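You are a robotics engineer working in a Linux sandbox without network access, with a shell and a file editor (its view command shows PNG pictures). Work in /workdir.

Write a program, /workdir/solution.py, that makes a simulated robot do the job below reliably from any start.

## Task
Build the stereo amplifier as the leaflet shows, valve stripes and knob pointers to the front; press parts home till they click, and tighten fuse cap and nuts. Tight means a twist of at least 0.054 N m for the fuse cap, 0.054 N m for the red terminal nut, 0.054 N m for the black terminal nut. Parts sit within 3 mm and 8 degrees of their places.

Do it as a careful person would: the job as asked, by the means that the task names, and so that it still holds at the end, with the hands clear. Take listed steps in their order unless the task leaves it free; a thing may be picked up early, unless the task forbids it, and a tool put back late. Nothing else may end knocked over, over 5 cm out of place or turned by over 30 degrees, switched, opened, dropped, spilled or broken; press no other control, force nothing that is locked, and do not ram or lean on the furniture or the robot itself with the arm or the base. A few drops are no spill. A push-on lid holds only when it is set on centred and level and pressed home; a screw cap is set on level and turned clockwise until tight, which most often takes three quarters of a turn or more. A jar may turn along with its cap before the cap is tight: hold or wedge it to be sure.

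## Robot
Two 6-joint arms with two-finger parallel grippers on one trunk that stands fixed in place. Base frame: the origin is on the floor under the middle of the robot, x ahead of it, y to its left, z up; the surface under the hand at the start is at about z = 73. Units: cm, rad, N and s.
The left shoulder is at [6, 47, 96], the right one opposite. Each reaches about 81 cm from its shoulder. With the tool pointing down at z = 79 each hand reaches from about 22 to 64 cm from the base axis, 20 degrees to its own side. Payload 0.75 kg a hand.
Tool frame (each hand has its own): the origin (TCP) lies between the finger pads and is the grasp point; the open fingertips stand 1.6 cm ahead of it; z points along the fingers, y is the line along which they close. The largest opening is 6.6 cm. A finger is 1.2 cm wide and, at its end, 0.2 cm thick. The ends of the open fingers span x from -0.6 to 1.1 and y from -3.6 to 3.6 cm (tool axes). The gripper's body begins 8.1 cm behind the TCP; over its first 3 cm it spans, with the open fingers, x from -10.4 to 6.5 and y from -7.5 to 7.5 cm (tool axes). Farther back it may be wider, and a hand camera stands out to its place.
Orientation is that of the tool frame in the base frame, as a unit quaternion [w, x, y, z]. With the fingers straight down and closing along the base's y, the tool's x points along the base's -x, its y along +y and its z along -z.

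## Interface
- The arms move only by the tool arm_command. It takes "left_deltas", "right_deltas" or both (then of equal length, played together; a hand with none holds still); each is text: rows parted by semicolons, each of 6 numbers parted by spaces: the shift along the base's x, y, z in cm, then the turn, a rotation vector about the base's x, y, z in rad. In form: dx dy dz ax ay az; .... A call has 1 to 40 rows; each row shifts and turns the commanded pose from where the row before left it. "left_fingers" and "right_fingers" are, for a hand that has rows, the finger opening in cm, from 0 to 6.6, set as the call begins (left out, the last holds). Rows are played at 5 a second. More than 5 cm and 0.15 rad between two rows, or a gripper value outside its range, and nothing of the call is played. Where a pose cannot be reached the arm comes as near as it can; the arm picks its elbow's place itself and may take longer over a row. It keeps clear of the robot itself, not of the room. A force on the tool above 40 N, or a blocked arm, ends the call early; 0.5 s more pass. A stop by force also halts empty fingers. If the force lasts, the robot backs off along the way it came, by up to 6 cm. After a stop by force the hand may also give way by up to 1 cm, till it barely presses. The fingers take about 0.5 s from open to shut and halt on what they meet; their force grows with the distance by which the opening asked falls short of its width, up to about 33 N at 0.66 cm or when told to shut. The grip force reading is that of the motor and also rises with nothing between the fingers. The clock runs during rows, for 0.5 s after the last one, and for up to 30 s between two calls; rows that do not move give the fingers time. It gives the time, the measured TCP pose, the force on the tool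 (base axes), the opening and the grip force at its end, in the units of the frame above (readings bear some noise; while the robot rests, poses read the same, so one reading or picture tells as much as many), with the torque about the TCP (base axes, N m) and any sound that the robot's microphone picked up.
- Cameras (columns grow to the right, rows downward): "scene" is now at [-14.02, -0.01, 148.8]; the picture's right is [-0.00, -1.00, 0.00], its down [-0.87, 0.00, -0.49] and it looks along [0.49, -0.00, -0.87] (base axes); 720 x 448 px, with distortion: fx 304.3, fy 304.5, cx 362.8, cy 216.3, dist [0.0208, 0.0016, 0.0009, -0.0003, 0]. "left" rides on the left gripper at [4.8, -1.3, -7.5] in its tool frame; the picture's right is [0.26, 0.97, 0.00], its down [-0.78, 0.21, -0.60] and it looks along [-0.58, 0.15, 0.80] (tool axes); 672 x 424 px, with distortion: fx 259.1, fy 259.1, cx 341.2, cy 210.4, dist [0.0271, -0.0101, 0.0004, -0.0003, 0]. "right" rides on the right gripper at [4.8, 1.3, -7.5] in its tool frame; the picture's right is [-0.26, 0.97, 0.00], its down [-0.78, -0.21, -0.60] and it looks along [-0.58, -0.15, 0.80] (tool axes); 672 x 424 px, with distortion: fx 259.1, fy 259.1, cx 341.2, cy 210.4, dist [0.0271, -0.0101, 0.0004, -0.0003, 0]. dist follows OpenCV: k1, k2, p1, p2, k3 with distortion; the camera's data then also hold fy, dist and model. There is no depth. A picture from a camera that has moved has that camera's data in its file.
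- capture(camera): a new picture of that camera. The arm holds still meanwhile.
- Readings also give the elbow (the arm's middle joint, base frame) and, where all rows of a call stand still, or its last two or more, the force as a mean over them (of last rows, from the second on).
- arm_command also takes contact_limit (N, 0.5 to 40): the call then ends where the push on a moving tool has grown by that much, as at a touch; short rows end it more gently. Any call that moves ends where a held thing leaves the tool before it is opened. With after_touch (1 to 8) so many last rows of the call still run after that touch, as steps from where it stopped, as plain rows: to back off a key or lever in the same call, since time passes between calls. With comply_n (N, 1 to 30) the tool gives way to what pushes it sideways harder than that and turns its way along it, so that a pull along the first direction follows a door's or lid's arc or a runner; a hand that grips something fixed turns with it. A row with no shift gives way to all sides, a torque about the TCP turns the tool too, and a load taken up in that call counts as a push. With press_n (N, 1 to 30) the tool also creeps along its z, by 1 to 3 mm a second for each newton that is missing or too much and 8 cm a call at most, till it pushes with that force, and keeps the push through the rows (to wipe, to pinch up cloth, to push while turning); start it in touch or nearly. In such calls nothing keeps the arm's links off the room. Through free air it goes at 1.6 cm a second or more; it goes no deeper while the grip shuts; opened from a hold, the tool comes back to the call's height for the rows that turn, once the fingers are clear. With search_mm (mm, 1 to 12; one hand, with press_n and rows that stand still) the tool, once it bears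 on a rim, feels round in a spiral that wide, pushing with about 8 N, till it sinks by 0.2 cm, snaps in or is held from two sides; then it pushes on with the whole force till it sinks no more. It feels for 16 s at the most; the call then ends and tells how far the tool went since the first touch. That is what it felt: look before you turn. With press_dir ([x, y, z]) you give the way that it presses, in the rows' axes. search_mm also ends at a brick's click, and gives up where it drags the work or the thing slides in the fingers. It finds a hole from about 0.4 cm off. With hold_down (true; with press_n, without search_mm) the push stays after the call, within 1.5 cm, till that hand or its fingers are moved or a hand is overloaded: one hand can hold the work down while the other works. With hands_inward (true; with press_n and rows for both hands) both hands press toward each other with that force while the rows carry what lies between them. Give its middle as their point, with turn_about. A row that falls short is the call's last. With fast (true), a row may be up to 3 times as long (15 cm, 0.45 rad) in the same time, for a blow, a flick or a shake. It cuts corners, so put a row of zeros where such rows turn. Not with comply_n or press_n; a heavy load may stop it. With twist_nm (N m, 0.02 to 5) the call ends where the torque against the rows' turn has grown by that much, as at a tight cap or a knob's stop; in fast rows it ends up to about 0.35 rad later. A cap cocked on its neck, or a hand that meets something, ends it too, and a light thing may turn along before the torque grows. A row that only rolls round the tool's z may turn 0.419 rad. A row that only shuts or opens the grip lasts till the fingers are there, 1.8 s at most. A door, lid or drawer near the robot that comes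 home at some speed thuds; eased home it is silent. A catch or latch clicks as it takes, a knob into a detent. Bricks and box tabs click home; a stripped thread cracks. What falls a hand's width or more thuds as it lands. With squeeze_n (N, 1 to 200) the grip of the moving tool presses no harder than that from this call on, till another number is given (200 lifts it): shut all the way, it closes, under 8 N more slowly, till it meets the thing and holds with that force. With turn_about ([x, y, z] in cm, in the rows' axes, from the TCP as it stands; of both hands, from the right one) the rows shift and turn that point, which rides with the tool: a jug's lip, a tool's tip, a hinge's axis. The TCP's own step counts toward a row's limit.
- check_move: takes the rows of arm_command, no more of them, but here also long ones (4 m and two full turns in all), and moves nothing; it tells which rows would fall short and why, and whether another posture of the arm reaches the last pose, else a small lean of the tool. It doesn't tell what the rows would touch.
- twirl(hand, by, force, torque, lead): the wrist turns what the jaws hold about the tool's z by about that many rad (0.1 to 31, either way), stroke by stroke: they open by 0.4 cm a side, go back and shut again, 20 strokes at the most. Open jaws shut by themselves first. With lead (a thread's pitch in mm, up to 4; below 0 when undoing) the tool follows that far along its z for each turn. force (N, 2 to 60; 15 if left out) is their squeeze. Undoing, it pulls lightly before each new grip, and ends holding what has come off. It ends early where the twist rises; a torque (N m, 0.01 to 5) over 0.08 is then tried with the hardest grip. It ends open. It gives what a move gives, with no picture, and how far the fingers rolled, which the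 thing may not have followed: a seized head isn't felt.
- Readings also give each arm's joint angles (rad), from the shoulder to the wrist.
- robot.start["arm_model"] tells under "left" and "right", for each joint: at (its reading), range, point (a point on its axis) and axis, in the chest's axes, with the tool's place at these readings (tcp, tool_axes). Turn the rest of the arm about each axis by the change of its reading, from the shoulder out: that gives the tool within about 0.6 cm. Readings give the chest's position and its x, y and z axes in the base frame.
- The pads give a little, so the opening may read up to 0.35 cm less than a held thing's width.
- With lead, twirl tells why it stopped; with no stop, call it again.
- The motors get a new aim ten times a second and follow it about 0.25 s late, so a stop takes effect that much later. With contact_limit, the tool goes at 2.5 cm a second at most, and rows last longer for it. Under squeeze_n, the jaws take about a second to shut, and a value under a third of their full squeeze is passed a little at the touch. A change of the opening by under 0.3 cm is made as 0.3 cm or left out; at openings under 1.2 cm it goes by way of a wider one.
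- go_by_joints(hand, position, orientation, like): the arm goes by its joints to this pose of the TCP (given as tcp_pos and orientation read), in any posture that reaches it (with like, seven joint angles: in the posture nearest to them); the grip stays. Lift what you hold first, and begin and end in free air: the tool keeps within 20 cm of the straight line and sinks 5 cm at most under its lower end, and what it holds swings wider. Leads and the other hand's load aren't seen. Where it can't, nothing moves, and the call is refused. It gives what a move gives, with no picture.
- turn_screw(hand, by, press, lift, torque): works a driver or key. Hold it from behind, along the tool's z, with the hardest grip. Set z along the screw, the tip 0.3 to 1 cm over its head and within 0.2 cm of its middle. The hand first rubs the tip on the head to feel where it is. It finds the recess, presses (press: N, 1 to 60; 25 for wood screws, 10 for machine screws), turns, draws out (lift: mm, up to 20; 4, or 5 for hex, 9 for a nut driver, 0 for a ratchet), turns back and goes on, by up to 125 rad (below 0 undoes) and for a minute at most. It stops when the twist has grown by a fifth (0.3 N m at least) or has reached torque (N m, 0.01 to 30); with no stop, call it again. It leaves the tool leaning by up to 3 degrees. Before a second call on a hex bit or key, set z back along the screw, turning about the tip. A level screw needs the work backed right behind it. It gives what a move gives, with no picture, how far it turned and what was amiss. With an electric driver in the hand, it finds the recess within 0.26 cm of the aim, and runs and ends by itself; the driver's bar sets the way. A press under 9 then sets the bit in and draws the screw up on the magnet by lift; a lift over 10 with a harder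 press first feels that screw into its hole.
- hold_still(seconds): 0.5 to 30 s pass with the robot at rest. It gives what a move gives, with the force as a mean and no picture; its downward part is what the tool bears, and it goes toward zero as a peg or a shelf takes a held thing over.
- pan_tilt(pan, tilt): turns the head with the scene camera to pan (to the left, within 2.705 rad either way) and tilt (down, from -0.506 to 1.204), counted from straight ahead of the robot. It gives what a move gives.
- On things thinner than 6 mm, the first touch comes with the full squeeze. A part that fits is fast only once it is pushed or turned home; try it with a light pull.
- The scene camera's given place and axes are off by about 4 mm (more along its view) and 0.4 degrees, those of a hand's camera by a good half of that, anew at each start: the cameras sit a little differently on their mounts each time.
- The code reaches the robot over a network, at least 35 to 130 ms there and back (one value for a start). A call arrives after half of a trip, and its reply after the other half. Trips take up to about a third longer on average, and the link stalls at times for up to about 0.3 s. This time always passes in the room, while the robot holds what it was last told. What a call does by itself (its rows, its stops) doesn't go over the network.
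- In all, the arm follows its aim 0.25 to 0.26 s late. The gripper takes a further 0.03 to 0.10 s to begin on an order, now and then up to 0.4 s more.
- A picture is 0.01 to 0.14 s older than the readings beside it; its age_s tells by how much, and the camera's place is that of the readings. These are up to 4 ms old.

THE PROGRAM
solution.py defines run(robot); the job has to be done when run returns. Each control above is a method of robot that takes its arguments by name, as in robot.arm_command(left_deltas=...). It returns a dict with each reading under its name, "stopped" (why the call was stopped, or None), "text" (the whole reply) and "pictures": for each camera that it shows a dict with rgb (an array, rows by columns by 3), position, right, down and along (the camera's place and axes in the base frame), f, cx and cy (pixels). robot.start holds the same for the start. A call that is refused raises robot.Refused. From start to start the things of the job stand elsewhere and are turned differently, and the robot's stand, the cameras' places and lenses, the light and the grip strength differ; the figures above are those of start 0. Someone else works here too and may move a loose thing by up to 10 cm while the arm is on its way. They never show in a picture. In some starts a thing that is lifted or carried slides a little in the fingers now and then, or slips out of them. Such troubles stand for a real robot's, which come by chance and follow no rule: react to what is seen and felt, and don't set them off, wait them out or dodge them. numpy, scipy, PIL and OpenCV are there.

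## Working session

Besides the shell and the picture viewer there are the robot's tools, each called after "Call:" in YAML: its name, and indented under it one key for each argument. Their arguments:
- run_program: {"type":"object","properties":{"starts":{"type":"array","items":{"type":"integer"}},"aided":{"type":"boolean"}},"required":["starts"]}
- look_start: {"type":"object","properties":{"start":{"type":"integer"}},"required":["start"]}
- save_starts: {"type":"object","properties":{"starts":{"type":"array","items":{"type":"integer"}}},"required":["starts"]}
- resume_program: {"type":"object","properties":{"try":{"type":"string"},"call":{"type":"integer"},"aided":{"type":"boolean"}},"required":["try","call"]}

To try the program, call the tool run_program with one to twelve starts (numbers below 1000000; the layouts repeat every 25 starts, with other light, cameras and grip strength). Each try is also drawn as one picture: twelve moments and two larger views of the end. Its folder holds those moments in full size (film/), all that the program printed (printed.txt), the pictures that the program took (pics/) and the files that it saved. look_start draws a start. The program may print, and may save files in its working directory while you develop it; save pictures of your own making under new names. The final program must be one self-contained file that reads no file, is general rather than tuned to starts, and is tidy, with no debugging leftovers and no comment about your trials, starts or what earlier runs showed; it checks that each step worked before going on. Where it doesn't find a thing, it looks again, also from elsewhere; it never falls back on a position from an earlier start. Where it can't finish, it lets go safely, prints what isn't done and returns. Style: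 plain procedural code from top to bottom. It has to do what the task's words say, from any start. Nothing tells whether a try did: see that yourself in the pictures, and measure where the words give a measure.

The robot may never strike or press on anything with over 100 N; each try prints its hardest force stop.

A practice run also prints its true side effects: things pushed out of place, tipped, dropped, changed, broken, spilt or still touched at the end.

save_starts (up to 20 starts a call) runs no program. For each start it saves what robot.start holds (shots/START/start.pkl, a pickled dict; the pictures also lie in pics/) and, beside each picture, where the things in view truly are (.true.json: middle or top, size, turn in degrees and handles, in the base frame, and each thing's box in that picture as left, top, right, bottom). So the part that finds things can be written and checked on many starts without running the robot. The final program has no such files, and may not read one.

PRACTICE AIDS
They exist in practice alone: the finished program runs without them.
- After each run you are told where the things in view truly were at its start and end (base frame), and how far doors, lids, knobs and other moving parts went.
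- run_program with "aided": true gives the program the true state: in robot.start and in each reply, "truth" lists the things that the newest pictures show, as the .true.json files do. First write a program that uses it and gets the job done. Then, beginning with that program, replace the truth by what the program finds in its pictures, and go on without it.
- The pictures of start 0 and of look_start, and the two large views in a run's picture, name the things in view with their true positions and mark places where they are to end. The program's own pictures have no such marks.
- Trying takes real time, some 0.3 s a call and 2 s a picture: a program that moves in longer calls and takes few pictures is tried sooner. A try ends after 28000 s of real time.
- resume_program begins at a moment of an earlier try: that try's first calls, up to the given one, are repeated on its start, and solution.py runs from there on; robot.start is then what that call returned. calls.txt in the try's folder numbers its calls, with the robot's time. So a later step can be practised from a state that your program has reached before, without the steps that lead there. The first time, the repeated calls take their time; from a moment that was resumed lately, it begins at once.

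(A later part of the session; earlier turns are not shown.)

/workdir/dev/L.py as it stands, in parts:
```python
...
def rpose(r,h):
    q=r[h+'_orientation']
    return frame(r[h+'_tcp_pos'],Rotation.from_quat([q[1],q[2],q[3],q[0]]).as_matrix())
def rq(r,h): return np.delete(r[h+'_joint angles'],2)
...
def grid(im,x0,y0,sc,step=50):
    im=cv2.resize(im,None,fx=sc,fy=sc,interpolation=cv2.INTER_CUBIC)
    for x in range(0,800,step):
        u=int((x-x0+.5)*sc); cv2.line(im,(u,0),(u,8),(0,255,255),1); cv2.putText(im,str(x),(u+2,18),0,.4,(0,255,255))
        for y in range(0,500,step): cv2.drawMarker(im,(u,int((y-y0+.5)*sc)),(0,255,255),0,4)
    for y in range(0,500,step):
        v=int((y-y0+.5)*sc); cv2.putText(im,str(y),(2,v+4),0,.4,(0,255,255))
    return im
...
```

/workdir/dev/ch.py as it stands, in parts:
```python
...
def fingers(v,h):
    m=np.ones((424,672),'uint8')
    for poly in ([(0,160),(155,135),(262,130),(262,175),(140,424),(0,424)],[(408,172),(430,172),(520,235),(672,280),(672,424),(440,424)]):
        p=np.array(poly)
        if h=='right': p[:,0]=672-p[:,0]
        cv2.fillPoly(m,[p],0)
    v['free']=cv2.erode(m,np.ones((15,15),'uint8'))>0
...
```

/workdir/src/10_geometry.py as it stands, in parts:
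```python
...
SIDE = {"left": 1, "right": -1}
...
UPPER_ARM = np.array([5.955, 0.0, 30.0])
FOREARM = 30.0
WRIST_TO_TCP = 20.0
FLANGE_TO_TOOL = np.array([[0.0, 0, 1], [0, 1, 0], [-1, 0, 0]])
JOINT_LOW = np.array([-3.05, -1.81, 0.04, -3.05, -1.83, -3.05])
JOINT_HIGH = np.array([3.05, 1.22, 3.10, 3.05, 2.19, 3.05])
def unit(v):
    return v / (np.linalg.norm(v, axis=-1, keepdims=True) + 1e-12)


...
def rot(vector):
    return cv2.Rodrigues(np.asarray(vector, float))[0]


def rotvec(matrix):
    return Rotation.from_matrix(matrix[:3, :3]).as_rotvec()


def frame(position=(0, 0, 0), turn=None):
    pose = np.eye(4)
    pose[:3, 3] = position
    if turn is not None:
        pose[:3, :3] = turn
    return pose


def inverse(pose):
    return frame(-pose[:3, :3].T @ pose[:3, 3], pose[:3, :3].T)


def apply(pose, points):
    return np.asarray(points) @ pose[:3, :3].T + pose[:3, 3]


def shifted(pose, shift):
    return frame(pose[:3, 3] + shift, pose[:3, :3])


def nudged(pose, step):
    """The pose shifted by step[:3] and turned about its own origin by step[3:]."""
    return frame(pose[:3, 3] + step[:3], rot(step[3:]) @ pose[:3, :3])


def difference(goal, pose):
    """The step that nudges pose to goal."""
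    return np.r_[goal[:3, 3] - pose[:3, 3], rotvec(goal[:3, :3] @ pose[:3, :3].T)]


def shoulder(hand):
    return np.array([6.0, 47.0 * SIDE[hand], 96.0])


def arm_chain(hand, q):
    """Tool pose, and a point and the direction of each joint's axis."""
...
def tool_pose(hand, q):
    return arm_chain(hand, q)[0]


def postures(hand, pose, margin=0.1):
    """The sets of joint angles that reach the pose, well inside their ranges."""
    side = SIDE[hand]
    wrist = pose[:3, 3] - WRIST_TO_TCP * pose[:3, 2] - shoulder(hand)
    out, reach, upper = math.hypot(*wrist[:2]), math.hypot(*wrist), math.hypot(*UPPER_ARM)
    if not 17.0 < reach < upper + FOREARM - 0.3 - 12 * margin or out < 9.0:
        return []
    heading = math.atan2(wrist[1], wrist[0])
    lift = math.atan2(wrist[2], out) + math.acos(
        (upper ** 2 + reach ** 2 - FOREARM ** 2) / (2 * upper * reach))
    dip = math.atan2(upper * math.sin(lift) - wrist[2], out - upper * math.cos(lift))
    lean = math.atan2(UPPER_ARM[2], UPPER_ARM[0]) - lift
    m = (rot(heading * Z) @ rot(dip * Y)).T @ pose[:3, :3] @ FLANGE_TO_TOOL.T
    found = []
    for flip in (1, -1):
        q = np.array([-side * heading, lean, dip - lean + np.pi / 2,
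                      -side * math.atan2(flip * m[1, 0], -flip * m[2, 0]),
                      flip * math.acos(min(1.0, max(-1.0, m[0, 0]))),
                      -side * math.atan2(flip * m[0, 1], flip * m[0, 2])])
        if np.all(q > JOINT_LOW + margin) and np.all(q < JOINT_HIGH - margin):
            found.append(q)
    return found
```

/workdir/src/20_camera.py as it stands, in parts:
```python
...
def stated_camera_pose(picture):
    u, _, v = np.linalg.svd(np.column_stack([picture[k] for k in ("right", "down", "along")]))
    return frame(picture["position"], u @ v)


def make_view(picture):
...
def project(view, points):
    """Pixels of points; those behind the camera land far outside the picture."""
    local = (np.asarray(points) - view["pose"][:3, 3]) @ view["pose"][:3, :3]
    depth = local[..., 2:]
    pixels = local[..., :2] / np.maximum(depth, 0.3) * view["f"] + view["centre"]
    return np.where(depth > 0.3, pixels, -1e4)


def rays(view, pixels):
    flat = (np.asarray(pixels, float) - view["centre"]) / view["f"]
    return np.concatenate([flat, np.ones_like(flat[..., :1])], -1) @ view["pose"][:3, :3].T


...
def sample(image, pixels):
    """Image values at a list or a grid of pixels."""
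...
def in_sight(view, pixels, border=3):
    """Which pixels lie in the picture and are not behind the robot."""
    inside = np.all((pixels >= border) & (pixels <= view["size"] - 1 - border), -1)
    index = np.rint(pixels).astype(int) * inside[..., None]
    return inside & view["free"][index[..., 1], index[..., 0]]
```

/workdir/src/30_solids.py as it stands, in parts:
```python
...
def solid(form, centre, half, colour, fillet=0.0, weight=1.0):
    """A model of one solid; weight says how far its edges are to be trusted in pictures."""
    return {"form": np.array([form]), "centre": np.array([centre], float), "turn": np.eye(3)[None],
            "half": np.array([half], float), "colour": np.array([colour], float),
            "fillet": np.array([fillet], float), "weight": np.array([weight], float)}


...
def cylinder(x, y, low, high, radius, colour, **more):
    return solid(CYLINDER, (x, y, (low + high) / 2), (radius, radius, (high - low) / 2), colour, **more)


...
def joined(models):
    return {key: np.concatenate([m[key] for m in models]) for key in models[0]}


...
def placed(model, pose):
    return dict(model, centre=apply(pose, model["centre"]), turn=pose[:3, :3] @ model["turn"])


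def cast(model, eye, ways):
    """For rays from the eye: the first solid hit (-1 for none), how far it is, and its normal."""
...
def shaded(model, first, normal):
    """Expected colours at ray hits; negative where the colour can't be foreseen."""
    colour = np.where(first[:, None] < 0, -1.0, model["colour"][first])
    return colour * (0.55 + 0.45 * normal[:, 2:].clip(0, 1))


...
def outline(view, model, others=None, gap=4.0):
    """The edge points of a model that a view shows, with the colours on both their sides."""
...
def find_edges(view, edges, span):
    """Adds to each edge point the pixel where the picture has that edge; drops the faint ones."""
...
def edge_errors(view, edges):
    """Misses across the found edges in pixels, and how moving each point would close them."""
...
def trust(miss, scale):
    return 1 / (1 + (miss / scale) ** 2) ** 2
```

Call:
run_program:
  starts: [4]

```text
start 4: the program ran to its end; ended at 129 s after 144 calls; force stops 0; side effects: none; picture: runs/006_start4/film.png
truly, at the start (base frame, cm): cartridge fuse middle [55.7, -35.5, 75.6], turned -90.0 degrees; output valve middle [55.7, 39.0, 78.9], turned -115.0 degrees; rectifier valve middle [55.7, 24.0, 79.4], turned -70.0 degrees; output valve middle [55.7, 31.5, 78.9], turned -55.0 degrees; small driver valve middle [55.7, -23.0, 77.3], turned -75.0 degrees; valve shield middle [34.8, -9.9, 75.4], turned -137.0 degrees; smoothing capacitor middle [35.4, 4.4, 75.5], turned 72.0 degrees; output transformer middle [46.5, 44.5, 76.6], turned 90.0 degrees; pointer knob middle [36.6, 32.0, 75.0], turned 175.0 degrees; small driver valve middle [55.7, -29.5, 77.3], turned -120.0 degrees; valve shield middle [35.2, -19.5, 75.4], turned -57.0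 degrees; smoothing capacitor middle [44.9, 22.1, 75.5], turned -69.0 degrees; output transformer middle [64.4, -40.7, 76.3], turned 0.0 degrees; pointer knob middle [37.7, 25.5, 75.0], turned -145.0 degrees; red terminal nut middle [51.4, -34.0, 74.8], turned 66.0 degrees; black terminal nut middle [34.0, -48.1, 73.8], turned 135.0 degrees
truly, at the end (base frame, cm): cartridge fuse middle [55.7, -35.5, 75.6], turned -90.0 degrees; output valve middle [55.7, 39.0, 78.9], turned -115.0 degrees; rectifier valve middle [55.7, 24.0, 79.4], turned -70.0 degrees; output valve middle [55.7, 31.5, 78.9], turned -55.0 degrees; small driver valve middle [55.7, -23.0, 77.3], turned -75.0 degrees; valve shield middle [34.8, -9.9, 75.4], turned -137.0 degrees; smoothing capacitor middle [35.4, 4.4, 75.5], turned 72.0 degrees; output transformer middle [46.5, 44.5, 76.6], turned 90.0 degrees; pointer knob middle [36.6, 32.0, 75.0], turned 175.0 degrees; small driver valve middle [55.7, -29.5, 77.3], turned -120.0 degrees; valve shield middle [35.2, -19.5, 75.4], turned -57.0 degrees; smoothing capacitor middle [44.9, 22.1, 75.5], turned -69.0 degrees; output transformer middle [64.4, -40.7, 76.3], turned 0.0 degrees; pointer knob middle [37.7, 25.5, 75.0], turned -145.0 degrees; red terminal nut middle [51.4, -34.0, 74.8], turned 66.0 degrees; black terminal nut middle [34.0, -48.1, 73.8], turned 135.0 degrees
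```

```bash
cd /workdir/dev && cat >> L.py <<'E'
def fq(r,h):
    q0=rq(r,h);q=q0.copy()
    T,P,A=arm_chain(h,q);J=np.c_[np.cross(A,T[:3,3]-P),A].T;Je=(np.cross(A,P[2]-P)*(np.arange(6)<2)[:,None]).T
    w=1/np.repeat([.004,.0006,.0005,.0005,.004],3)
    b=np.r_[difference(rpose(r,h),T),np.zeros(6),r[h+'_elbow']-P[2]];M=np.vstack([J,np.eye(6),Je])
    d=np.linalg.lstsq(M*w[:,None],b*w,rcond=None)[0]
    return q+d
E
python3 - <<'E'
from L import *
h='left'
L=pickle.load(open(glob.glob('/workdir/runs/006_start4/log.pkl')[0],'rb'))
G=[e for e in L if e[0]=='go' and e[1]==h][1:];q0=G[0][2];G=G[1:]
for k,j in enumerate((0,4,3,1,2)):
    Q=np.array([fq(e[4],h)-q0 for e in G[25*k:25*k+25]])*1e3
    print(j,' '.join('%.1f'%x for x in Q[:,j]),'others range',np.ptp(Q,axis=0).round(1))
for e in G[125:]: print(((e[2]-q0)*1e3).round()[0],((e[2]-fq(e[4],h))*1e3).round(1),e[4][h+'_tcp_pos'],e[4][h+'_force'],e[4][h+'_torque'])
E
```

```text
0 -7.1 -7.1 -5.5 -1.8 -1.7 -0.5 0.5 1.4 8.4 9.7 11.3 11.7 12.2 12.2 12.2 12.3 11.9 10.6 6.1 4.9 2.6 0.1 -1.0 -3.8 -6.3 others range [19.3  5.2  7.6 10.   8.7 12.6]
4 10.9 9.6 9.6 9.5 9.5 16.3 16.7 22.4 23.1 23.1 23.1 29.1 29.3 29.3 29.3 27.1 27.0 27.0 27.0 27.0 23.1 20.9 21.2 21.2 11.3 others range [ 1.8  0.5  0.8 11.  19.8 17.4]
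3 25.1 28.4 28.6 28.6 31.1 31.6 31.6 44.4 44.5 49.3 49.7 49.7 49.7 49.6 50.1 49.7 49.7 42.6 42.6 42.6 42.6 33.7 33.7 33.7 30.5 others range [ 0.6  0.3  1.1 25.   2.7  5.5]
1 -15.6 -13.2 -8.9 -7.1 -1.7 5.9 7.8 13.8 15.3 19.7 25.4 29.9 35.3 35.3 35.3 35.3 35.4 35.3 35.5 35.4 35.3 35.3 28.5 19.7 17.7 others range [ 1.8 51.   7.7  7.4  7.4  6.4]
2 4.5 8.8 9.1 18.3 20.0 27.6 35.2 38.2 37.8 47.0 47.1 54.2 60.9 61.0 60.3 52.6 48.7 37.2 35.6 31.5 24.3 22.6 16.4 13.8 4.7 others range [ 1.9  4.4 56.5  5.2  8.6  8.3]
50.0 [ 12.2 -17.7   8.4 -22.   -8.4  34.9] [38.4, 14.63, 91.73] [5.5, -5.8, -1.8] [-0.13, -0.21, -0.05]
0.0 [ -0.2  18.2  -2.5 -32.1 -16.4  21. ] [41.44, 14.9, 92.64] [-4.9, 4.1, 0.8] [0.1, 0.21, 0.07]
-50.0 [  8.9  12.6   5.4 -43.6 -24.6  40.8] [45.4, 15.91, 92.27] [-5.9, 3.9, 0.8] [0.14, 0.21, 0.05]
0.0 [ 10.8 -27.4  13.8 -22.7  -7.5  27.7] [42.23, 15.05, 91.07] [6.2, -5.9, -2.6] [-0.08, -0.18, -0.05]
50.0 [  8.2 -16.8   6.9 -22.2  -1.4  26.1] [38.35, 14.42, 91.74] [6.4, -5.3, -1.6] [-0.14, -0.2, -0.03]
0.0 [  0.5  13.6   2.  -30.2 -24.1  20.9] [41.46, 14.98, 92.54] [-4.4, 5.0, 1.7] [0.12, 0.22, 0.06]
-50.0 [  3.2  14.2   0.3 -38.  -20.6  32.6] [45.21, 15.78, 92.21] [-5.9, 4.2, 0.6] [0.11, 0.25, 0.08]
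0.0 [  8.1 -29.   19.9 -23.8  -8.7  35.3] [42.26, 14.84, 91.19] [6.8, -5.4, -1.7] [-0.08, -0.21, -0.03]
50.0 [ 12.5 -13.3  -0.4 -23.5  -0.2  32.9] [38.33, 14.69, 91.68] [6.7, -5.9, -2.4] [-0.14, -0.2, -0.03]
0.0 [  5.9  24.  -12.6 -34.8 -14.4  30.3] [41.42, 15.27, 92.59] [-4.6, 4.6, 1.1] [0.15, 0.19, 0.06]
-50.0 [  5.1  20.1 -14.8 -37.   -4.   32.5] [45.17, 15.93, 92.1] [-4.6, 4.3, 0.4] [0.14, 0.2, 0.06]
0.0 [  8.3 -16.7   0.7 -19.9  -0.8  23.7] [42.0, 15.15, 91.2] [6.6, -6.5, -1.9] [-0.12, -0.2, -0.07]
50.0 [ 11.  -11.8  -3.8 -24.7   2.5  29.2] [38.24, 14.67, 91.65] [4.9, -6.1, -1.4] [-0.15, -0.17, -0.06]
0.0 [  7.   20.2 -10.6 -37.5 -13.4  27.5] [41.48, 15.23, 92.47] [-5.5, 4.4, 0.3] [0.11, 0.22, 0.05]
-50.0 [  4.2  23.8 -11.4 -39.5 -16.3  31. ] [45.05, 15.95, 92.3] [-6.6, 4.0, -0.1] [0.11, 0.23, 0.06]
0.0 [  7.5 -19.    3.6 -21.6  -3.9  22.9] [41.98, 15.09, 91.16] [6.4, -5.6, -2.1] [-0.14, -0.18, -0.04]
```

```bash
cd /workdir/dev && python3 - <<'E'
from L import *
h='left'
L=pickle.load(open(glob.glob('/workdir/runs/006_start4/log.pkl')[0],'rb'))
G=[e for e in L if e[0]=='go' and e[1]==h][1:];q0=G[0][2];G=G[1:]
for i,e in enumerate(G[:66]):
    if i<16 or 27<i<39 or 52<i<62:
        print(i,((e[2]-q0)*1e3).round().max(),((fq(e[4],h)-q0)*1e3).round(1),(difference(rpose(e[4],h),tool_pose(h,e[2]))*np.repeat([10,1e3],3)).round(1))
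E
```

```text
0 0.0 [ -7.1 -20.5   8.4  27.9  14.7 -28. ] [-3.9  3.1  5.7 -9.8 14.2 -7. ]
1 2.0 [ -7.1 -20.5   8.4  27.9  14.7 -28. ] [-3.3  3.8  5.7 -9.8 14.2 -5. ]
2 4.0 [ -5.5 -19.6   8.2  27.5  12.9 -26.6] [-2.7  3.6  5.3 -9.8 14.3 -3. ]
3 6.0 [ -1.8 -18.1   2.4  24.3  14.8 -22.2] [ -2.    2.6   6.6 -10.8  10.5  -0.9]
4 8.0 [ -1.7 -18.    2.5  31.2  15.9 -29.4] [ -2.2   2.7   6.4 -13.4  13.2  -3.4]
5 10.0 [ -0.5 -17.6   2.6  31.9  12.6 -30. ] [ -1.6   2.4   6.3 -15.1  13.3  -4.2]
6 12.0 [  0.5 -17.7   3.   32.5  11.6 -29.7] [ -1.3   2.6   6.3 -15.   13.3  -2.2]
7 14.0 [  1.4 -18.1   2.5  33.2  12.8 -29.6] [ -1.2   3.    6.6 -15.   13.4  -0.2]
8 16.0 [  8.4 -18.2   2.7  23.2  12.6 -26.7] [ -1.6   2.4   6.7 -11.    7.8  -5.4]
9 18.0 [  9.7 -18.3   2.9  23.2  13.1 -25.5] [ -1.6   2.7   6.7 -11.    7.8  -3.4]
10 20.0 [ 11.3 -18.2   2.5  23.4  12.6 -22.6] [ -1.3   2.6   6.8 -11.    7.8  -1.4]
11 22.0 [ 11.7 -18.1   3.   29.2  12.1 -29.7] [ -1.5   2.6   6.5 -13.7  10.3  -4.5]
12 24.0 [ 12.2 -18.1   2.8  29.    8.9 -29.5] [ -0.5   2.6   6.8 -14.7   6.5  -2.3]
13 22.0 [ 12.2 -18.1   2.8  29.    8.9 -29.5] [ -1.2   1.9   6.8 -14.7   6.5  -4.3]
14 20.0 [ 12.2 -17.7   3.4  29.3   8.2 -29.5] [ -1.8   1.2   6.4 -14.2   8.4  -6.4]
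15 18.0 [ 12.3 -17.4   3.8  29.4   7.4 -29.5] [ -2.5   0.4   6.1 -14.2   8.4  -8.4]
28 6.0 [ -7.  -15.3   1.2  31.9   9.5 -34.9] [ -1.4  -0.3   6.4 -18.9   4.9 -12.3]
29 8.0 [ -7.  -15.3   1.2  31.9   9.5 -34.9] [ -1.2  -0.6   6.5 -20.3   3.5 -12.5]
30 10.0 [ -6.3 -15.3   1.   22.4  16.3 -19.3] [ -1.    0.7   6.3 -15.1   3.1  -0.9]
31 12.0 [ -5.7 -15.4   1.2  21.2  16.7 -17.5] [ -1.    0.4   6.5 -16.6   1.7  -1.1]
32 14.0 [ -6.  -15.8   0.8  31.7  22.4 -33.7] [ -2.4  -0.1   6.5 -18.7   6.3 -12.2]
33 16.0 [ -6.  -15.7   0.6  32.1  23.1 -33.9] [ -2.3  -0.4   6.6 -17.8   6.4 -12.2]
34 18.0 [ -6.  -15.7   0.6  32.1  23.1 -33.9] [ -2.   -0.6   6.7 -19.2   5.  -12.3]
35 20.0 [ -6.  -15.7   0.6  32.1  23.1 -33.9] [ -1.8  -0.9   6.9 -20.7   3.6 -12.5]
36 22.0 [ -6.3 -15.4   0.9  23.9  29.1 -25.1] [ -1.3   0.6   6.4 -14.    4.5  -7.3]
37 24.0 [ -6.1 -15.4   0.9  22.8  29.3 -22.6] [ -1.1   0.4   6.5 -15.7   3.5  -5. ]
38 22.0 [ -6.  -15.4   0.9  22.4  29.3 -21.3] [ -1.3   0.7   6.4 -14.3   4.9  -4.9]
53 6.0 [ -7.1 -15.4   1.   28.6  11.2 -26.9] [-1.4  1.7  6.2 -9.6  5.3 -7.7]
54 8.0 [ -7.2 -15.4   0.6  31.1  11.4 -26.6] [ -1.4   1.6   6.3 -10.1   6.6  -7. ]
55 10.0 [ -7.3 -15.4   0.6  31.6  11.4 -26.8] [-1.2  1.8  6.3 -8.7  5.3 -7.8]
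56 12.0 [ -7.3 -15.4   0.6  31.6  11.4 -26.8] [-1.   2.   6.4 -7.4  4.  -8.6]
57 14.0 [ -7.4 -15.5   1.1  44.4  13.5 -29.7] [ -2.4   1.3   6.  -12.8  11.   -6.8]
58 16.0 [ -7.3 -15.4   1.   44.5  13.3 -29.7] [ -2.2   1.4   6.  -11.5   9.8  -7.6]
59 18.0 [ -7.5 -15.4   1.1  49.3  13.2 -29.9] [ -2.4   1.2   5.9 -13.7  11.8  -6.8]
60 20.0 [ -7.5 -15.4   1.   49.7  13.7 -29.9] [ -2.3   1.4   6.  -11.9  12.5  -7.7]
61 22.0 [ -7.5 -15.4   1.   49.7  13.7 -29.9] [ -2.1   1.6   6.  -10.6  11.2  -8.5]
```

```bash
cd /workdir/dev; cp /tmp/P.pkl /tmp/D.pkl . ; python3 - <<'E'
from L import *
L=pickle.load(open('/workdir/runs/004_start3/log.pkl','rb'))
ims=[]
for h in SIDE:
    c=[e for e in L if e[0]=='cap' and e[1]==h][:6]
    print([e[4][h+'_opening'] for e in c])
    if h=='left':
      for e in (c[0],c[1],c[2],c[3]):
        im=(255*(make_view(e[2])['image']/255)**.5).astype('uint8')[:,:,::-1];ims.append(grid(im,0,0,1.0))
cv2.imwrite('/tmp/m.png',np.vstack([np.hstack(ims[:2]),np.hstack(ims[2:])]))
E
```

```text
[6.6, 4.5, 3.0, 1.5, 0.0, 6.6]
[6.6, 4.5, 3.0, 1.5, 0.0, 6.6]
```

View /tmp/m.png

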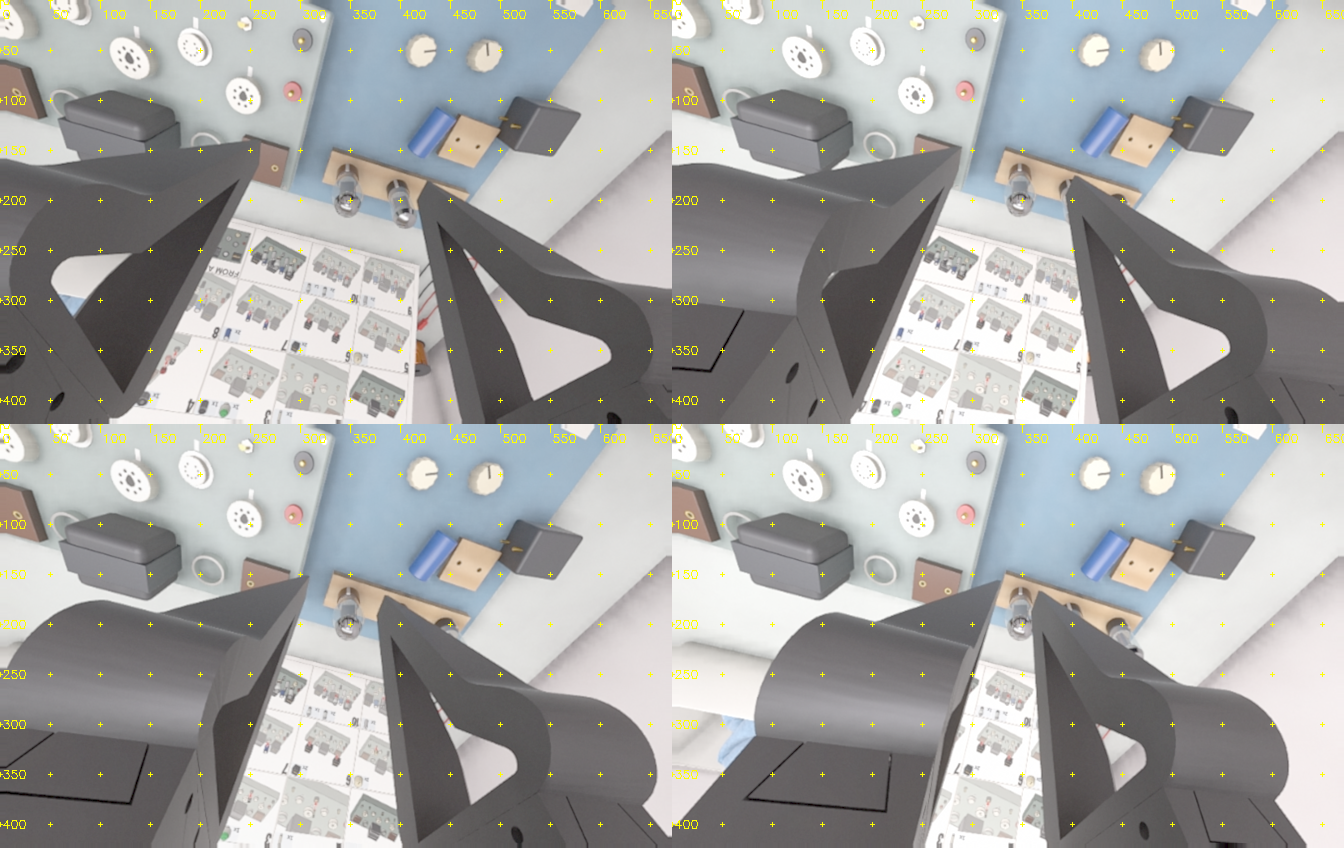

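```bash
cd /workdir && cat > src/40_bench.py <<'E'
# ---------------------------------------------------------------------------
# The chassis and what stands fixed around it, in the chassis' frame: the origin
# is on its top plate under the middle valve socket, and its front faces -x.
# ---------------------------------------------------------------------------

PANEL, WHITE, BLACK, HOLE = (150, 165, 155), (245, 240, 230), (62, 62, 66), (15, 12, 10)
RED, BRASS, BROWN, WOOD = (200, 65, 65), (225, 185, 70), (115, 75, 65), (235, 185, 135)
MAT, TABLE, STEEL = (105, 145, 180), (195, 198, 192), (215, 212, 210)
MAT_LEVEL, TABLE_LEVEL = -5.2, -6.2
MAT_X, MAT_Y = (-18.56, 14.15), (-43.78, 43.78)
TABLE_HEIGHT = 73.0


def chassis_model():
    solids = [box(0.8, 0, MAT_LEVEL, 0, 19.9, 33.94, PANEL, fillet=0.25, weight=0.1),
              box(6.9, 0, 0, 6.2, 6.0, 6.8, BLACK, weight=0),
              cylinder(-6.4, 0, 0, 1.05, 0.94, BLACK),
              cylinder(-6.4, 0, 1.05, 1.75, 0.57, BRASS),
              cylinder(-6.4, 0, 1.75, 1.76, 0.35, HOLE),
              cylinder(-4.2, -15, 0, 0.75, 1.0, STEEL, weight=0.5),
              cylinder(-4.2, -15, 0.75, 0.76, 0.5, (100, 110, 100))]
    for y in (-10.5, 0, 10.5):
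        solids += [cylinder(0, y, 0, 1.45, 1.69, WHITE), box(-2.15, y, 0, 0.01, 0.92, 0.43, WHITE)]
        solids += [cylinder(0.88 * np.cos(a), y + 0.88 * np.sin(a), 1.45, 1.46, 0.13, BLACK, weight=0.5)
                   for a in (np.arange(8) + 0.5) * np.pi / 4]
    for side in (-1, 1):
        solids += [cylinder(-2.6, 5.3 * side, 0.05, 0.92, 1.18, WHITE),
                   cylinder(-2.6, 5.3 * side, 0, 0.05, 1.52, WHITE, weight=0.5),
                   box(-4.55, 5.3 * side, 0, 0.01, 0.92, 0.43, WHITE),
                   cylinder(-5.93, 9.8 * side, 0.2, 1.56, 0.24, BRASS, weight=0.1),
                   cylinder(-6.0, 9.8 * side, 0, 0.15, 0.55, STEEL, weight=0),
                   cylinder(7, 7 * side, 0, 1.15, 1.79, (190, 188, 185), weight=0.3),
                   cylinder(7, 7 * side, 1.15, 1.16, 1.51, (110, 120, 110), weight=0.3),
                   box(7, 13.3 * side, 0, 1.15, 5.15, 5.15, BROWN)]
        solids += [cylinder(7, 13.3 * side + y, 1.15, 1.16, 0.36, BRASS, weight=0.5) for y in (-1.5, 1.5)]
        solids += [cylinder(x, 16.3 * side, 0, 0.05, 0.25, WHITE, weight=0.1) for x in (-8.5, 10.1)]
    for x, colour in ((-6.4, BLACK), (-1.8, RED)):
        solids += [cylinder(x, 15, 0, 0.7, 0.89, colour), cylinder(x, 15, 0.7, 1.75, 0.23, BRASS, weight=0.5)]
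    return joined(solids)


def bench_model():
    middle, depth, width = np.mean(MAT_X), np.ptp(MAT_X), np.ptp(MAT_Y)
    solids = [chassis_model(),
              box(middle, 0, MAT_LEVEL - 0.02, MAT_LEVEL, depth, width, MAT),
              box(middle, 0, TABLE_LEVEL, MAT_LEVEL - 0.02, depth, width, (170, 150, 120), weight=0),
              box(15, 0, TABLE_LEVEL - 3, TABLE_LEVEL, 80, 122, TABLE, weight=0),
              box(7.3, 31.47, MAT_LEVEL, -3.65, 5.0, 20.94, WOOD),
              box(7.3, -31.48, MAT_LEVEL, -4.04, 4.0, 21.96, WOOD)]
    solids += [box(-1.3, 37.5 * side, MAT_LEVEL, -4.0, 5.4, 5.4, WOOD, weight=0) for side in (-1, 1)]
    return joined(solids)
E
cat > src/50_arms.py <<'E'
# ---------------------------------------------------------------------------
# Driving the arms. The joints trail their aims by their friction, and their
# readings are off by amounts that are estimated from pictures of the bench.
# ---------------------------------------------------------------------------

WORLD = {}
ARMS = {}
FRICTION_LAG = np.array([3, 19, 7, 6, 6, 3]) * 1e-3
# Joint offsets, camera mount (shift, turn) and arm base (shift, turn).
ERROR_SPREAD = np.repeat([0.015, 0.06, 0.2, 0.004, 0.6, 0.004], 3)
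STILL = "0 0 0 0 0 0"


def read_joints(reply, hand):
    """Joint angles, sharpened by the finer readings of the tool and the elbow."""
    q = np.delete(np.array(reply[hand + "_joint angles"], float), 2)
    tool, points, axes = arm_chain(hand, q)
    elbow = np.cross(axes, points[2] - points) * (np.arange(6) < 2)[:, None]
    slopes = np.vstack([np.cross(axes, tool[:3, 3] - points).T, elbow.T, 10 * np.eye(6)])
    misses = np.r_[reply[hand + "_tcp_pos"] - tool[:3, 3], reply[hand + "_elbow"] - points[2], np.zeros(6)]
    return q + np.linalg.lstsq(slopes, misses, rcond=None)[0]


def note_readings(reply):
    for hand, arm in ARMS.items():
        arm.update(q=read_joints(reply, hand), opening=reply[hand + "_opening"],
                   force=np.array(reply[hand + "_force"], float))


def set_up_arms(robot):
    WORLD.clear()
    WORLD.update(robot=robot, parts=[])
    for hand in SIDE:
        q = read_joints(robot.start, hand)
        mount = inverse(tool_pose(hand, q)) @ stated_camera_pose(robot.start["pictures"][hand])
        ARMS[hand] = {"aim": q, "lag": np.array([-FRICTION_LAG, FRICTION_LAG]), "stated mount": mount,
                      "errors": np.zeros(18), "doubt": np.diag(ERROR_SPREAD ** 2), "sightings": [],
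                      "load": None}
    note_readings(robot.start)


def base_error(hand):
    errors = ARMS[hand]["errors"]
    return frame(shoulder(hand) + errors[12:15], rot(errors[15:])) @ frame(-shoulder(hand))


def true_tool(hand, q=None):
    """Where the tool truly is at the given, or else the present, joint readings."""
    arm = ARMS[hand]
    return base_error(hand) @ tool_pose(hand, (arm["q"] if q is None else q) + arm["errors"][:6])


def camera_mount(hand):
    return nudged(ARMS[hand]["stated mount"], ARMS[hand]["errors"][6:12])


def joints_for(hand, pose, margin=0.1):
    """The joint readings at which the tool truly has the pose, or None."""
    return inverse_kinematics(hand, inverse(base_error(hand)) @ pose, ARMS[hand]["errors"][:6], margin)


def play(hand, aims, fingers=None, pace=1.0, **options):
    """Sends the arm's aim through the given joint angles, one row or more for each."""
    arm = ARMS[hand]
    rows, pose = [], tool_pose(hand, arm["aim"])
    for aim in aims:
        step = difference(tool_pose(hand, aim), pose)
        count = 1 + int(max(np.linalg.norm(step[:3]) / 4, np.linalg.norm(step[3:]) / 0.13,
                            np.abs(aim - arm["aim"]).max() / 0.2) / pace)
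        while True:
            poses = [pose] + [tool_pose(hand, q) for q in np.linspace(arm["aim"], aim, count + 1)[1:]]
            steps = np.array([difference(b, a) for a, b in zip(poses, poses[1:])])
            if np.all(np.linalg.norm(steps.reshape(-1, 2, 3), axis=2) < (4.8, 0.14)):
                break
            count += 1
        rows += [" ".join("%.5f" % value for value in step) for step in steps]
        arm["aim"], pose = aim, poses[-1]
    if fingers is not None:
        options[hand + "_fingers"] = float(fingers)
    for first in range(0, len(rows), 40):
        reply = WORLD["robot"].arm_command(**{hand + "_deltas": "; ".join(rows[first:first + 40])}, **options)
        note_readings(reply)
        if reply["stopped"] or "out of reach" in reply["text"]:
            arm["aim"] = arm["q"]
            break
    return reply


def drive(hand, path, **options):
    """Moves through joint readings, with each aim set ahead by the lag that friction causes."""
    arm = ARMS[hand]
    start, joint = arm["q"], np.arange(6)
    aims, before, lead = [], start, arm["aim"] - start
    for q in path:
        moving, forward = np.abs(q - before) > 4e-4, (q > before).astype(int)
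        lead = np.where(moving, arm["lag"][forward, joint], lead)
        aims.append(q + lead)
        before = q
    reply = play(hand, aims, **options)
    if not reply["stopped"]:
        surprise = (arm["aim"] - arm["q"] - lead).clip(-0.015, 0.015) * moving
        far = np.abs(path[-1] - start).max() > 0.05
        arm["lag"][forward, joint] += 0.7 * surprise
        arm["lag"][1 - forward, joint] += (0.55 if far else 0.2) * surprise
        width = (arm["lag"][1] - arm["lag"][0]).clip(0.5 * FRICTION_LAG, 4 * FRICTION_LAG)
        arm["lag"] = arm["lag"].mean(0) + np.outer([-0.5, 0.5], width)
    return reply
E
python3 - <<'E'
s=open('/workdir/src/10_geometry.py').read()
a=s.index('def postures'); 
open('/workdir/dev/old.py','w').write(s[a:])
s=s[:a]+'''def inverse_kinematics(hand, pose, offsets, margin):
    """Joint angles less their offsets that reach the pose well inside their ranges, or None."""
    side = SIDE[hand]
    wrist = pose[:3, 3] - WRIST_TO_TCP * pose[:3, 2] - shoulder(hand)
    out, reach, upper = math.hypot(*wrist[:2]), math.hypot(*wrist), math.hypot(*UPPER_ARM)
    if not 19.0 < reach < upper + FOREARM - 0.01 or out < 14.0:
        return None
    heading = math.atan2(wrist[1], wrist[0])
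    lift = math.atan2(wrist[2], out) + math.acos(
        (upper ** 2 + reach ** 2 - FOREARM ** 2) / (2 * upper * reach))
    dip = math.atan2(upper * math.sin(lift) - wrist[2], out - upper * math.cos(lift))
    lean = math.atan2(UPPER_ARM[2], UPPER_ARM[0]) - lift
    m = (rot(heading * Z) @ rot(dip * Y)).T @ pose[:3, :3] @ FLANGE_TO_TOOL.T
    q = np.array([-side * heading, lean, dip - lean + np.pi / 2, -side * math.atan2(m[1, 0], -m[2, 0]),
                  math.acos(min(1.0, max(-1.0, m[0, 0]))), -side * math.atan2(m[0, 1], m[0, 2])]) - offsets
    return q if np.all(q > JOINT_LOW + margin) and np.all(q < JOINT_HIGH - margin) else None
'''
s=s.replace('[-3.05, -1.81, 0.04, -3.05, -1.83, -3.05]','[-3.05, -1.81, 0.33, -3.05, 0.2, -3.05]')
open('/workdir/src/10_geometry.py','w').write(s)
E
echo "exec(open('/workdir/dev/old.py').read())" >> dev/L.py
cat > src/55_locate.py <<'E'
# ---------------------------------------------------------------------------
# Finding where a camera is from the bench's edges, and calibrating the arms.
# ---------------------------------------------------------------------------

VIEW_DOUBT = np.diag(np.repeat([0.03, 0.0008], 3) ** 2)


def hues(rgb):
    """Brightness and two colour ratios, on scales where a change of light is a shift."""
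    red, green, blue = np.moveaxis(np.log(np.maximum(rgb, 0) + 12), -1, 0)
    return np.stack([0.2 * (red + green + blue), 2 * (red - blue), 2 * (2 * green - red - blue)], -1)


def pixel_grid(view, step):
    pixels = np.mgrid[4:view["size"][0]:step, 4:view["size"][1]:step].reshape(2, -1).T.astype(float)
    return pixels[in_sight(view, pixels)]


def best_likeness(view, points, colours, moves):
    """Of several rigid moves of coloured points, the one after which the picture looks most like them."""
    picture = hues(cv2.GaussianBlur(view["image"], (0, 0), 1.5))
    expected = hues(colours)
    scores = []
    for move in moves:
        pixels = project(view, apply(move, points))
        shown = in_sight(view, pixels)
        if shown.mean() < 0.3:
            scores.append(-1)
            continue
        a, b = sample(picture, pixels[shown]), expected[shown]
        a, b = a - a.mean(0), b - b.mean(0)
        scores.append(np.sum(a * b) / np.sqrt(np.sum(a * a) * np.sum(b * b) + 1e-9))
    return moves[int(np.argmax(scores))]


def roughly_align(view, model, pivot):
    """Turns a view about a pivot until its colours agree with the model."""
    eye, ways = view["pose"][:3, 3], unit(rays(view, pixel_grid(view, 9)))
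    first, depth, normal = cast(model, eye, ways)
    colours = shaded(model, first, normal)
    known = (colours[:, 0] >= 0) & (depth < 45)
    points, move = (eye + ways * depth[:, None])[known], np.eye(4)
    for step, count in ((0.045, 4), (0.015, 2)):
        turns = np.array(list(itertools.product(range(-count, count + 1), repeat=3))) * step
        move = best_likeness(view, points, colours[known],
                             [frame(pivot, rot(turn)) @ frame(-pivot) @ move for turn in turns])
    view["pose"] = inverse(move) @ view["pose"]


def align(view, model, others, spans, doubt):
    """Moves a view until the model's edges lie on the picture's. Gives what the picture told."""
    guess, firmness = view["pose"], np.linalg.inv(doubt)
    for span in spans:
        expected = outline(view, model, others, 6 if span > 3 else 4)
        edges = find_edges(view, expected, span)
        for share in (0.7, 0.5, 0.3, 0.25):
            miss, slope = edge_errors(view, edges)
            slopes = -np.hstack([slope, np.cross(edges["point"] - view["pose"][:3, 3], slope)])
            weight = edges["weight"] * trust(miss, share * span + 0.3) * 2 / span
            told = {"pose": view["pose"], "firmness": slopes.T @ (slopes * weight[:, None]),
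                    "pull": slopes.T @ (weight * miss)}
            view["pose"] = nudged(view["pose"], np.linalg.solve(
                told["firmness"] + firmness, told["pull"] - firmness @ difference(view["pose"], guess)))
    told["match"] = np.sum(edges["weight"] * trust(miss, 1.0)) / (expected["weight"].sum() + 10)
    return told


def camera_slopes(hand, q):
    """A hand camera's pose, and how it changes with each of the arm's errors."""
    base = base_error(hand)
    tool, points, axes = arm_chain(hand, q + ARMS[hand]["errors"][:6])
    camera = base @ tool @ camera_mount(hand)
    eye, turn, none = camera[:3, 3], tool[:3, :3], np.zeros((3, 3))
    shifts = [np.cross(axes, eye - apply(base, points)).T, turn, none, np.eye(3),
              np.cross(np.eye(3), eye - shoulder(hand)).T]
    return camera, np.block([shifts, [axes.T, none, turn, none, np.eye(3)]])


def estimate_errors(hand):
    """Fits the arm's errors to all the camera poses that pictures of the bench have told."""
    arm = ARMS[hand]
    for _ in range(3 if len(arm["sightings"]) < 12 else 1):
        firmness = np.diag(ERROR_SPREAD ** -2)
        pull = -firmness @ arm["errors"]
        for told in arm["sightings"]:
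            camera, slopes = camera_slopes(hand, told["q"])
            soften = slopes.T @ np.linalg.inv(np.eye(6) + told["firmness"] @ VIEW_DOUBT)
            firmness += soften @ told["firmness"] @ slopes
            pull += soften @ (told["pull"] + told["firmness"] @ difference(told["pose"], camera))
        arm["doubt"] = np.linalg.inv(firmness)
        arm["errors"] = arm["errors"] + arm["doubt"] @ pull


def take_view(hand):
    """A picture from a hand, placed by the bench's edges; it also refines the arm's calibration."""
    arm = ARMS[hand]
    view = make_view(WORLD["robot"].capture(camera=hand)["pictures"][hand])
    guess, slopes = camera_slopes(hand, arm["q"])
    doubt = slopes @ arm["doubt"] @ slopes.T + VIEW_DOUBT
    blur = view["f"][0] * math.sqrt(np.trace(doubt[3:, 3:]) + np.trace(doubt[:3, :3]) / 400)
    view.update(pose=guess, hand=hand, q=arm["q"])
    view["free"] = clear_of_fingers(view, hand)
    if blur > 15:
        roughly_align(view, WORLD["fixtures"], true_tool(hand)[:3, 3])
    spans = [span for span in (14, 9, 6, 4) if span < 3 * blur] + [2.5]
    told = align(view, WORLD["fixtures"], parts_model(), spans, doubt * (4 if blur > 2 else 1))
    view["match"] = told["match"]
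    if told["match"] > 0.45:
        arm["sightings"].append(dict(told, q=arm["q"]))
        estimate_errors(hand)
    else:
        view["pose"] = guess
    return view


def find_bench():
    """Finds the chassis, and with it the mat and the racks, with the head's camera."""
    model = bench_model()
    eye = np.array([-40.0, 0, 70])
    ways = unit(np.mgrid[-17:18:1.2, -48:48:1.2, MAT_LEVEL:0:10].reshape(3, -1).T - eye)
    first, depth, normal = cast(model, eye, ways)
    points, colours = eye + ways * depth[:, None], shaded(model, first, normal)
    for pan, tilt in ((0, 0.9), (0.3, 0.8), (-0.3, 0.8)):
        WORLD["robot"].pan_tilt(pan=pan, tilt=tilt)
        view = make_view(WORLD["robot"].capture(camera="scene")["pictures"]["scene"])
        bench = frame((46, 0, TABLE_HEIGHT - TABLE_LEVEL))
        for step, count in ((2.5, 9), (1.0, 2), (0.4, 2)):
            span = range(-count, count + 1)
            moves = [nudged(bench, step * np.array([i, j, 0, 0, 0, 0.03 * k]))
                     for i in span for j in span for k in range(-2, 3)]
            bench = best_likeness(view, points, colours, moves)
        stated = view["pose"]
        told = align(view, placed(model, bench), None, (4, 3, 2), np.diag(np.repeat([1.0, 0.01], 3) ** 2))
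        if told["match"] > 0.3:
            bench = stated @ inverse(view["pose"]) @ bench
            WORLD["bench"] = frame((*bench[:2, 3], TABLE_HEIGHT - TABLE_LEVEL), rot(rotvec(bench) * Z))
            WORLD["fixtures"] = placed(model, WORLD["bench"])
            return told["match"]
    return False
E
cat > dev/x.py <<'E'
import os
os.environ['OMP_NUM_THREADS']='1';os.environ['OPENBLAS_NUM_THREADS']='1'
import L
from L import *
cv2.setNumThreads(1)
DOWN=np.diag([-1.,1,-1])
def rv(*a): return rot(np.radians(a))
class Rec:
    """records every call; pictures are kept as PNG bytes"""
    def __init__(s,robot):
        s.robot=robot; s.start=robot.start; s.Refused=robot.Refused; s.n=0; s.f=open('log.pkl','wb'); s.put('start',{},robot.start); s.truth=robot.start.get('truth')
    def put(s,name,k,r):
        r=dict(r); r['pictures']={c:dict(p,rgb=cv2.imencode('.png',p['rgb'],[16,1])[1]) for c,p in r.get('pictures',{}).items()}
        pickle.dump((s.n,name,k,r),s.f); s.f.flush()
    def note(s,name,data): pickle.dump((s.n,name,data,{}),s.f); s.f.flush()
    def __getattr__(s,name):
        def f(**k):
            r=getattr(s.robot,name)(**k); s.n+=1; s.put(name,k,r); s.last=r
            if r.get('truth'): s.truth=r['truth']
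            x=[l for l in r['text'].split('\n') if not l.startswith(('left_','right_','t:','chest','head','left joints','right joints','taken'))]
            if x: print(f'   [{s.n}]',x)
            return r
        return f
E
cat >> dev/L.py <<'E'
def readlog(d):
    d=glob.glob(f'/workdir/runs/{d}')[0];out=[]
    with open(d+'/log.pkl','rb') as f:
        while True:
            try: out.append(pickle.load(f))
            except Exception: return out
def pic(e):
    p=list(e[3]['pictures'].values())[0];return dict(p,rgb=cv2.imdecode(p['rgb'],1))
E
cat > solution.py <<'E'
import sys; sys.path.insert(0,'/workdir/dev')
from x import *
import ch
def cf(v,h): ch.fingers(v,h); return v['free']
L.clear_of_fingers=cf; L.parts_model=lambda:None
def run(robot):
    R=Rec(robot); set_up_arms(R)
    rng=np.random.default_rng(1)
    home={h:frame([28,42*sg,106],DOWN) for h,sg in SIDE.items()}
    def go(h,T,**k):
        q=joints_for(h,T)
        if q is None: print('no',T[:3,3]); return False
        drive(h,[q,q],**k); return True
    for h in SIDE: go(h,home[h])
    print(find_bench(),WORLD['bench'][:3,3],rotvec(WORLD['bench']),time.process_time()); c=WORLD['bench'][:3,3]
    for h,sg in SIDE.items():
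        for p,yaw,tilt in (((-3,10,15),-40,0),((-3,8,12),-80,-15),((-6,12,12),-130,0),((0,12,12),20,10),((-3,14,11),-50,-30),((-3,12,13),-90,20),((0,30,15),0,0),((-3,38,13),40,10),((-8,30,12),-100,0),((6,28,16),-160,0),((-8,20,8),-30,-30)):
            if go(h,frame(c+np.multiply(p,[1,sg,1]),rv(0,0,yaw*sg)@rv(0,tilt,0)@DOWN)):
                g=camera_slopes(h,ARMS[h]['q'])[0];v=take_view(h)
                print(h,R.n,'%.2f'%v['match'],(difference(v['pose'],g)*np.repeat([10,57.3],3)).round(2))
        print(ARMS[h]['errors'])
        for k in range(8):
            T=frame(c+[rng.uniform(-6,3),sg*rng.uniform(8,16),9],rv(0,0,sg*rng.uniform(-90,0))@rv(0,rng.uniform(-40,-10),0)@DOWN)
            if not go(h,shifted(T,[0,0,4])): continue
            o=[]
            for i in range(7):
                G=shifted(T,[0,0,[.8,.4,.2,0,0,0,0][i]*(k%2)])
                drive(h,[joints_for(h,G)],pace=.4);o.append('%4.1f %4.1f %4.1f'%tuple(difference(true_tool(h),G)[:3]*10))
            print(' | '.join(o))
        print(ARMS[h]['lag']*1e3)
        go(h,home[h])
    R.note('arms',{h:dict(a) for h,a in ARMS.items()})
    go('right',frame([42,-15,108],rv(0,0,80)@rv(0,-70,0)@DOWN))
    for o in (6.6,1.5):
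      for yaw in (100,55,10,-35,-80,-125,-170)[::1 if o>2 else -1]:
        if go('left',frame([45,6,98],rv(0,0,yaw)@DOWN),fingers=o): R.capture(camera='right')
E
```

```text
(no output)
```

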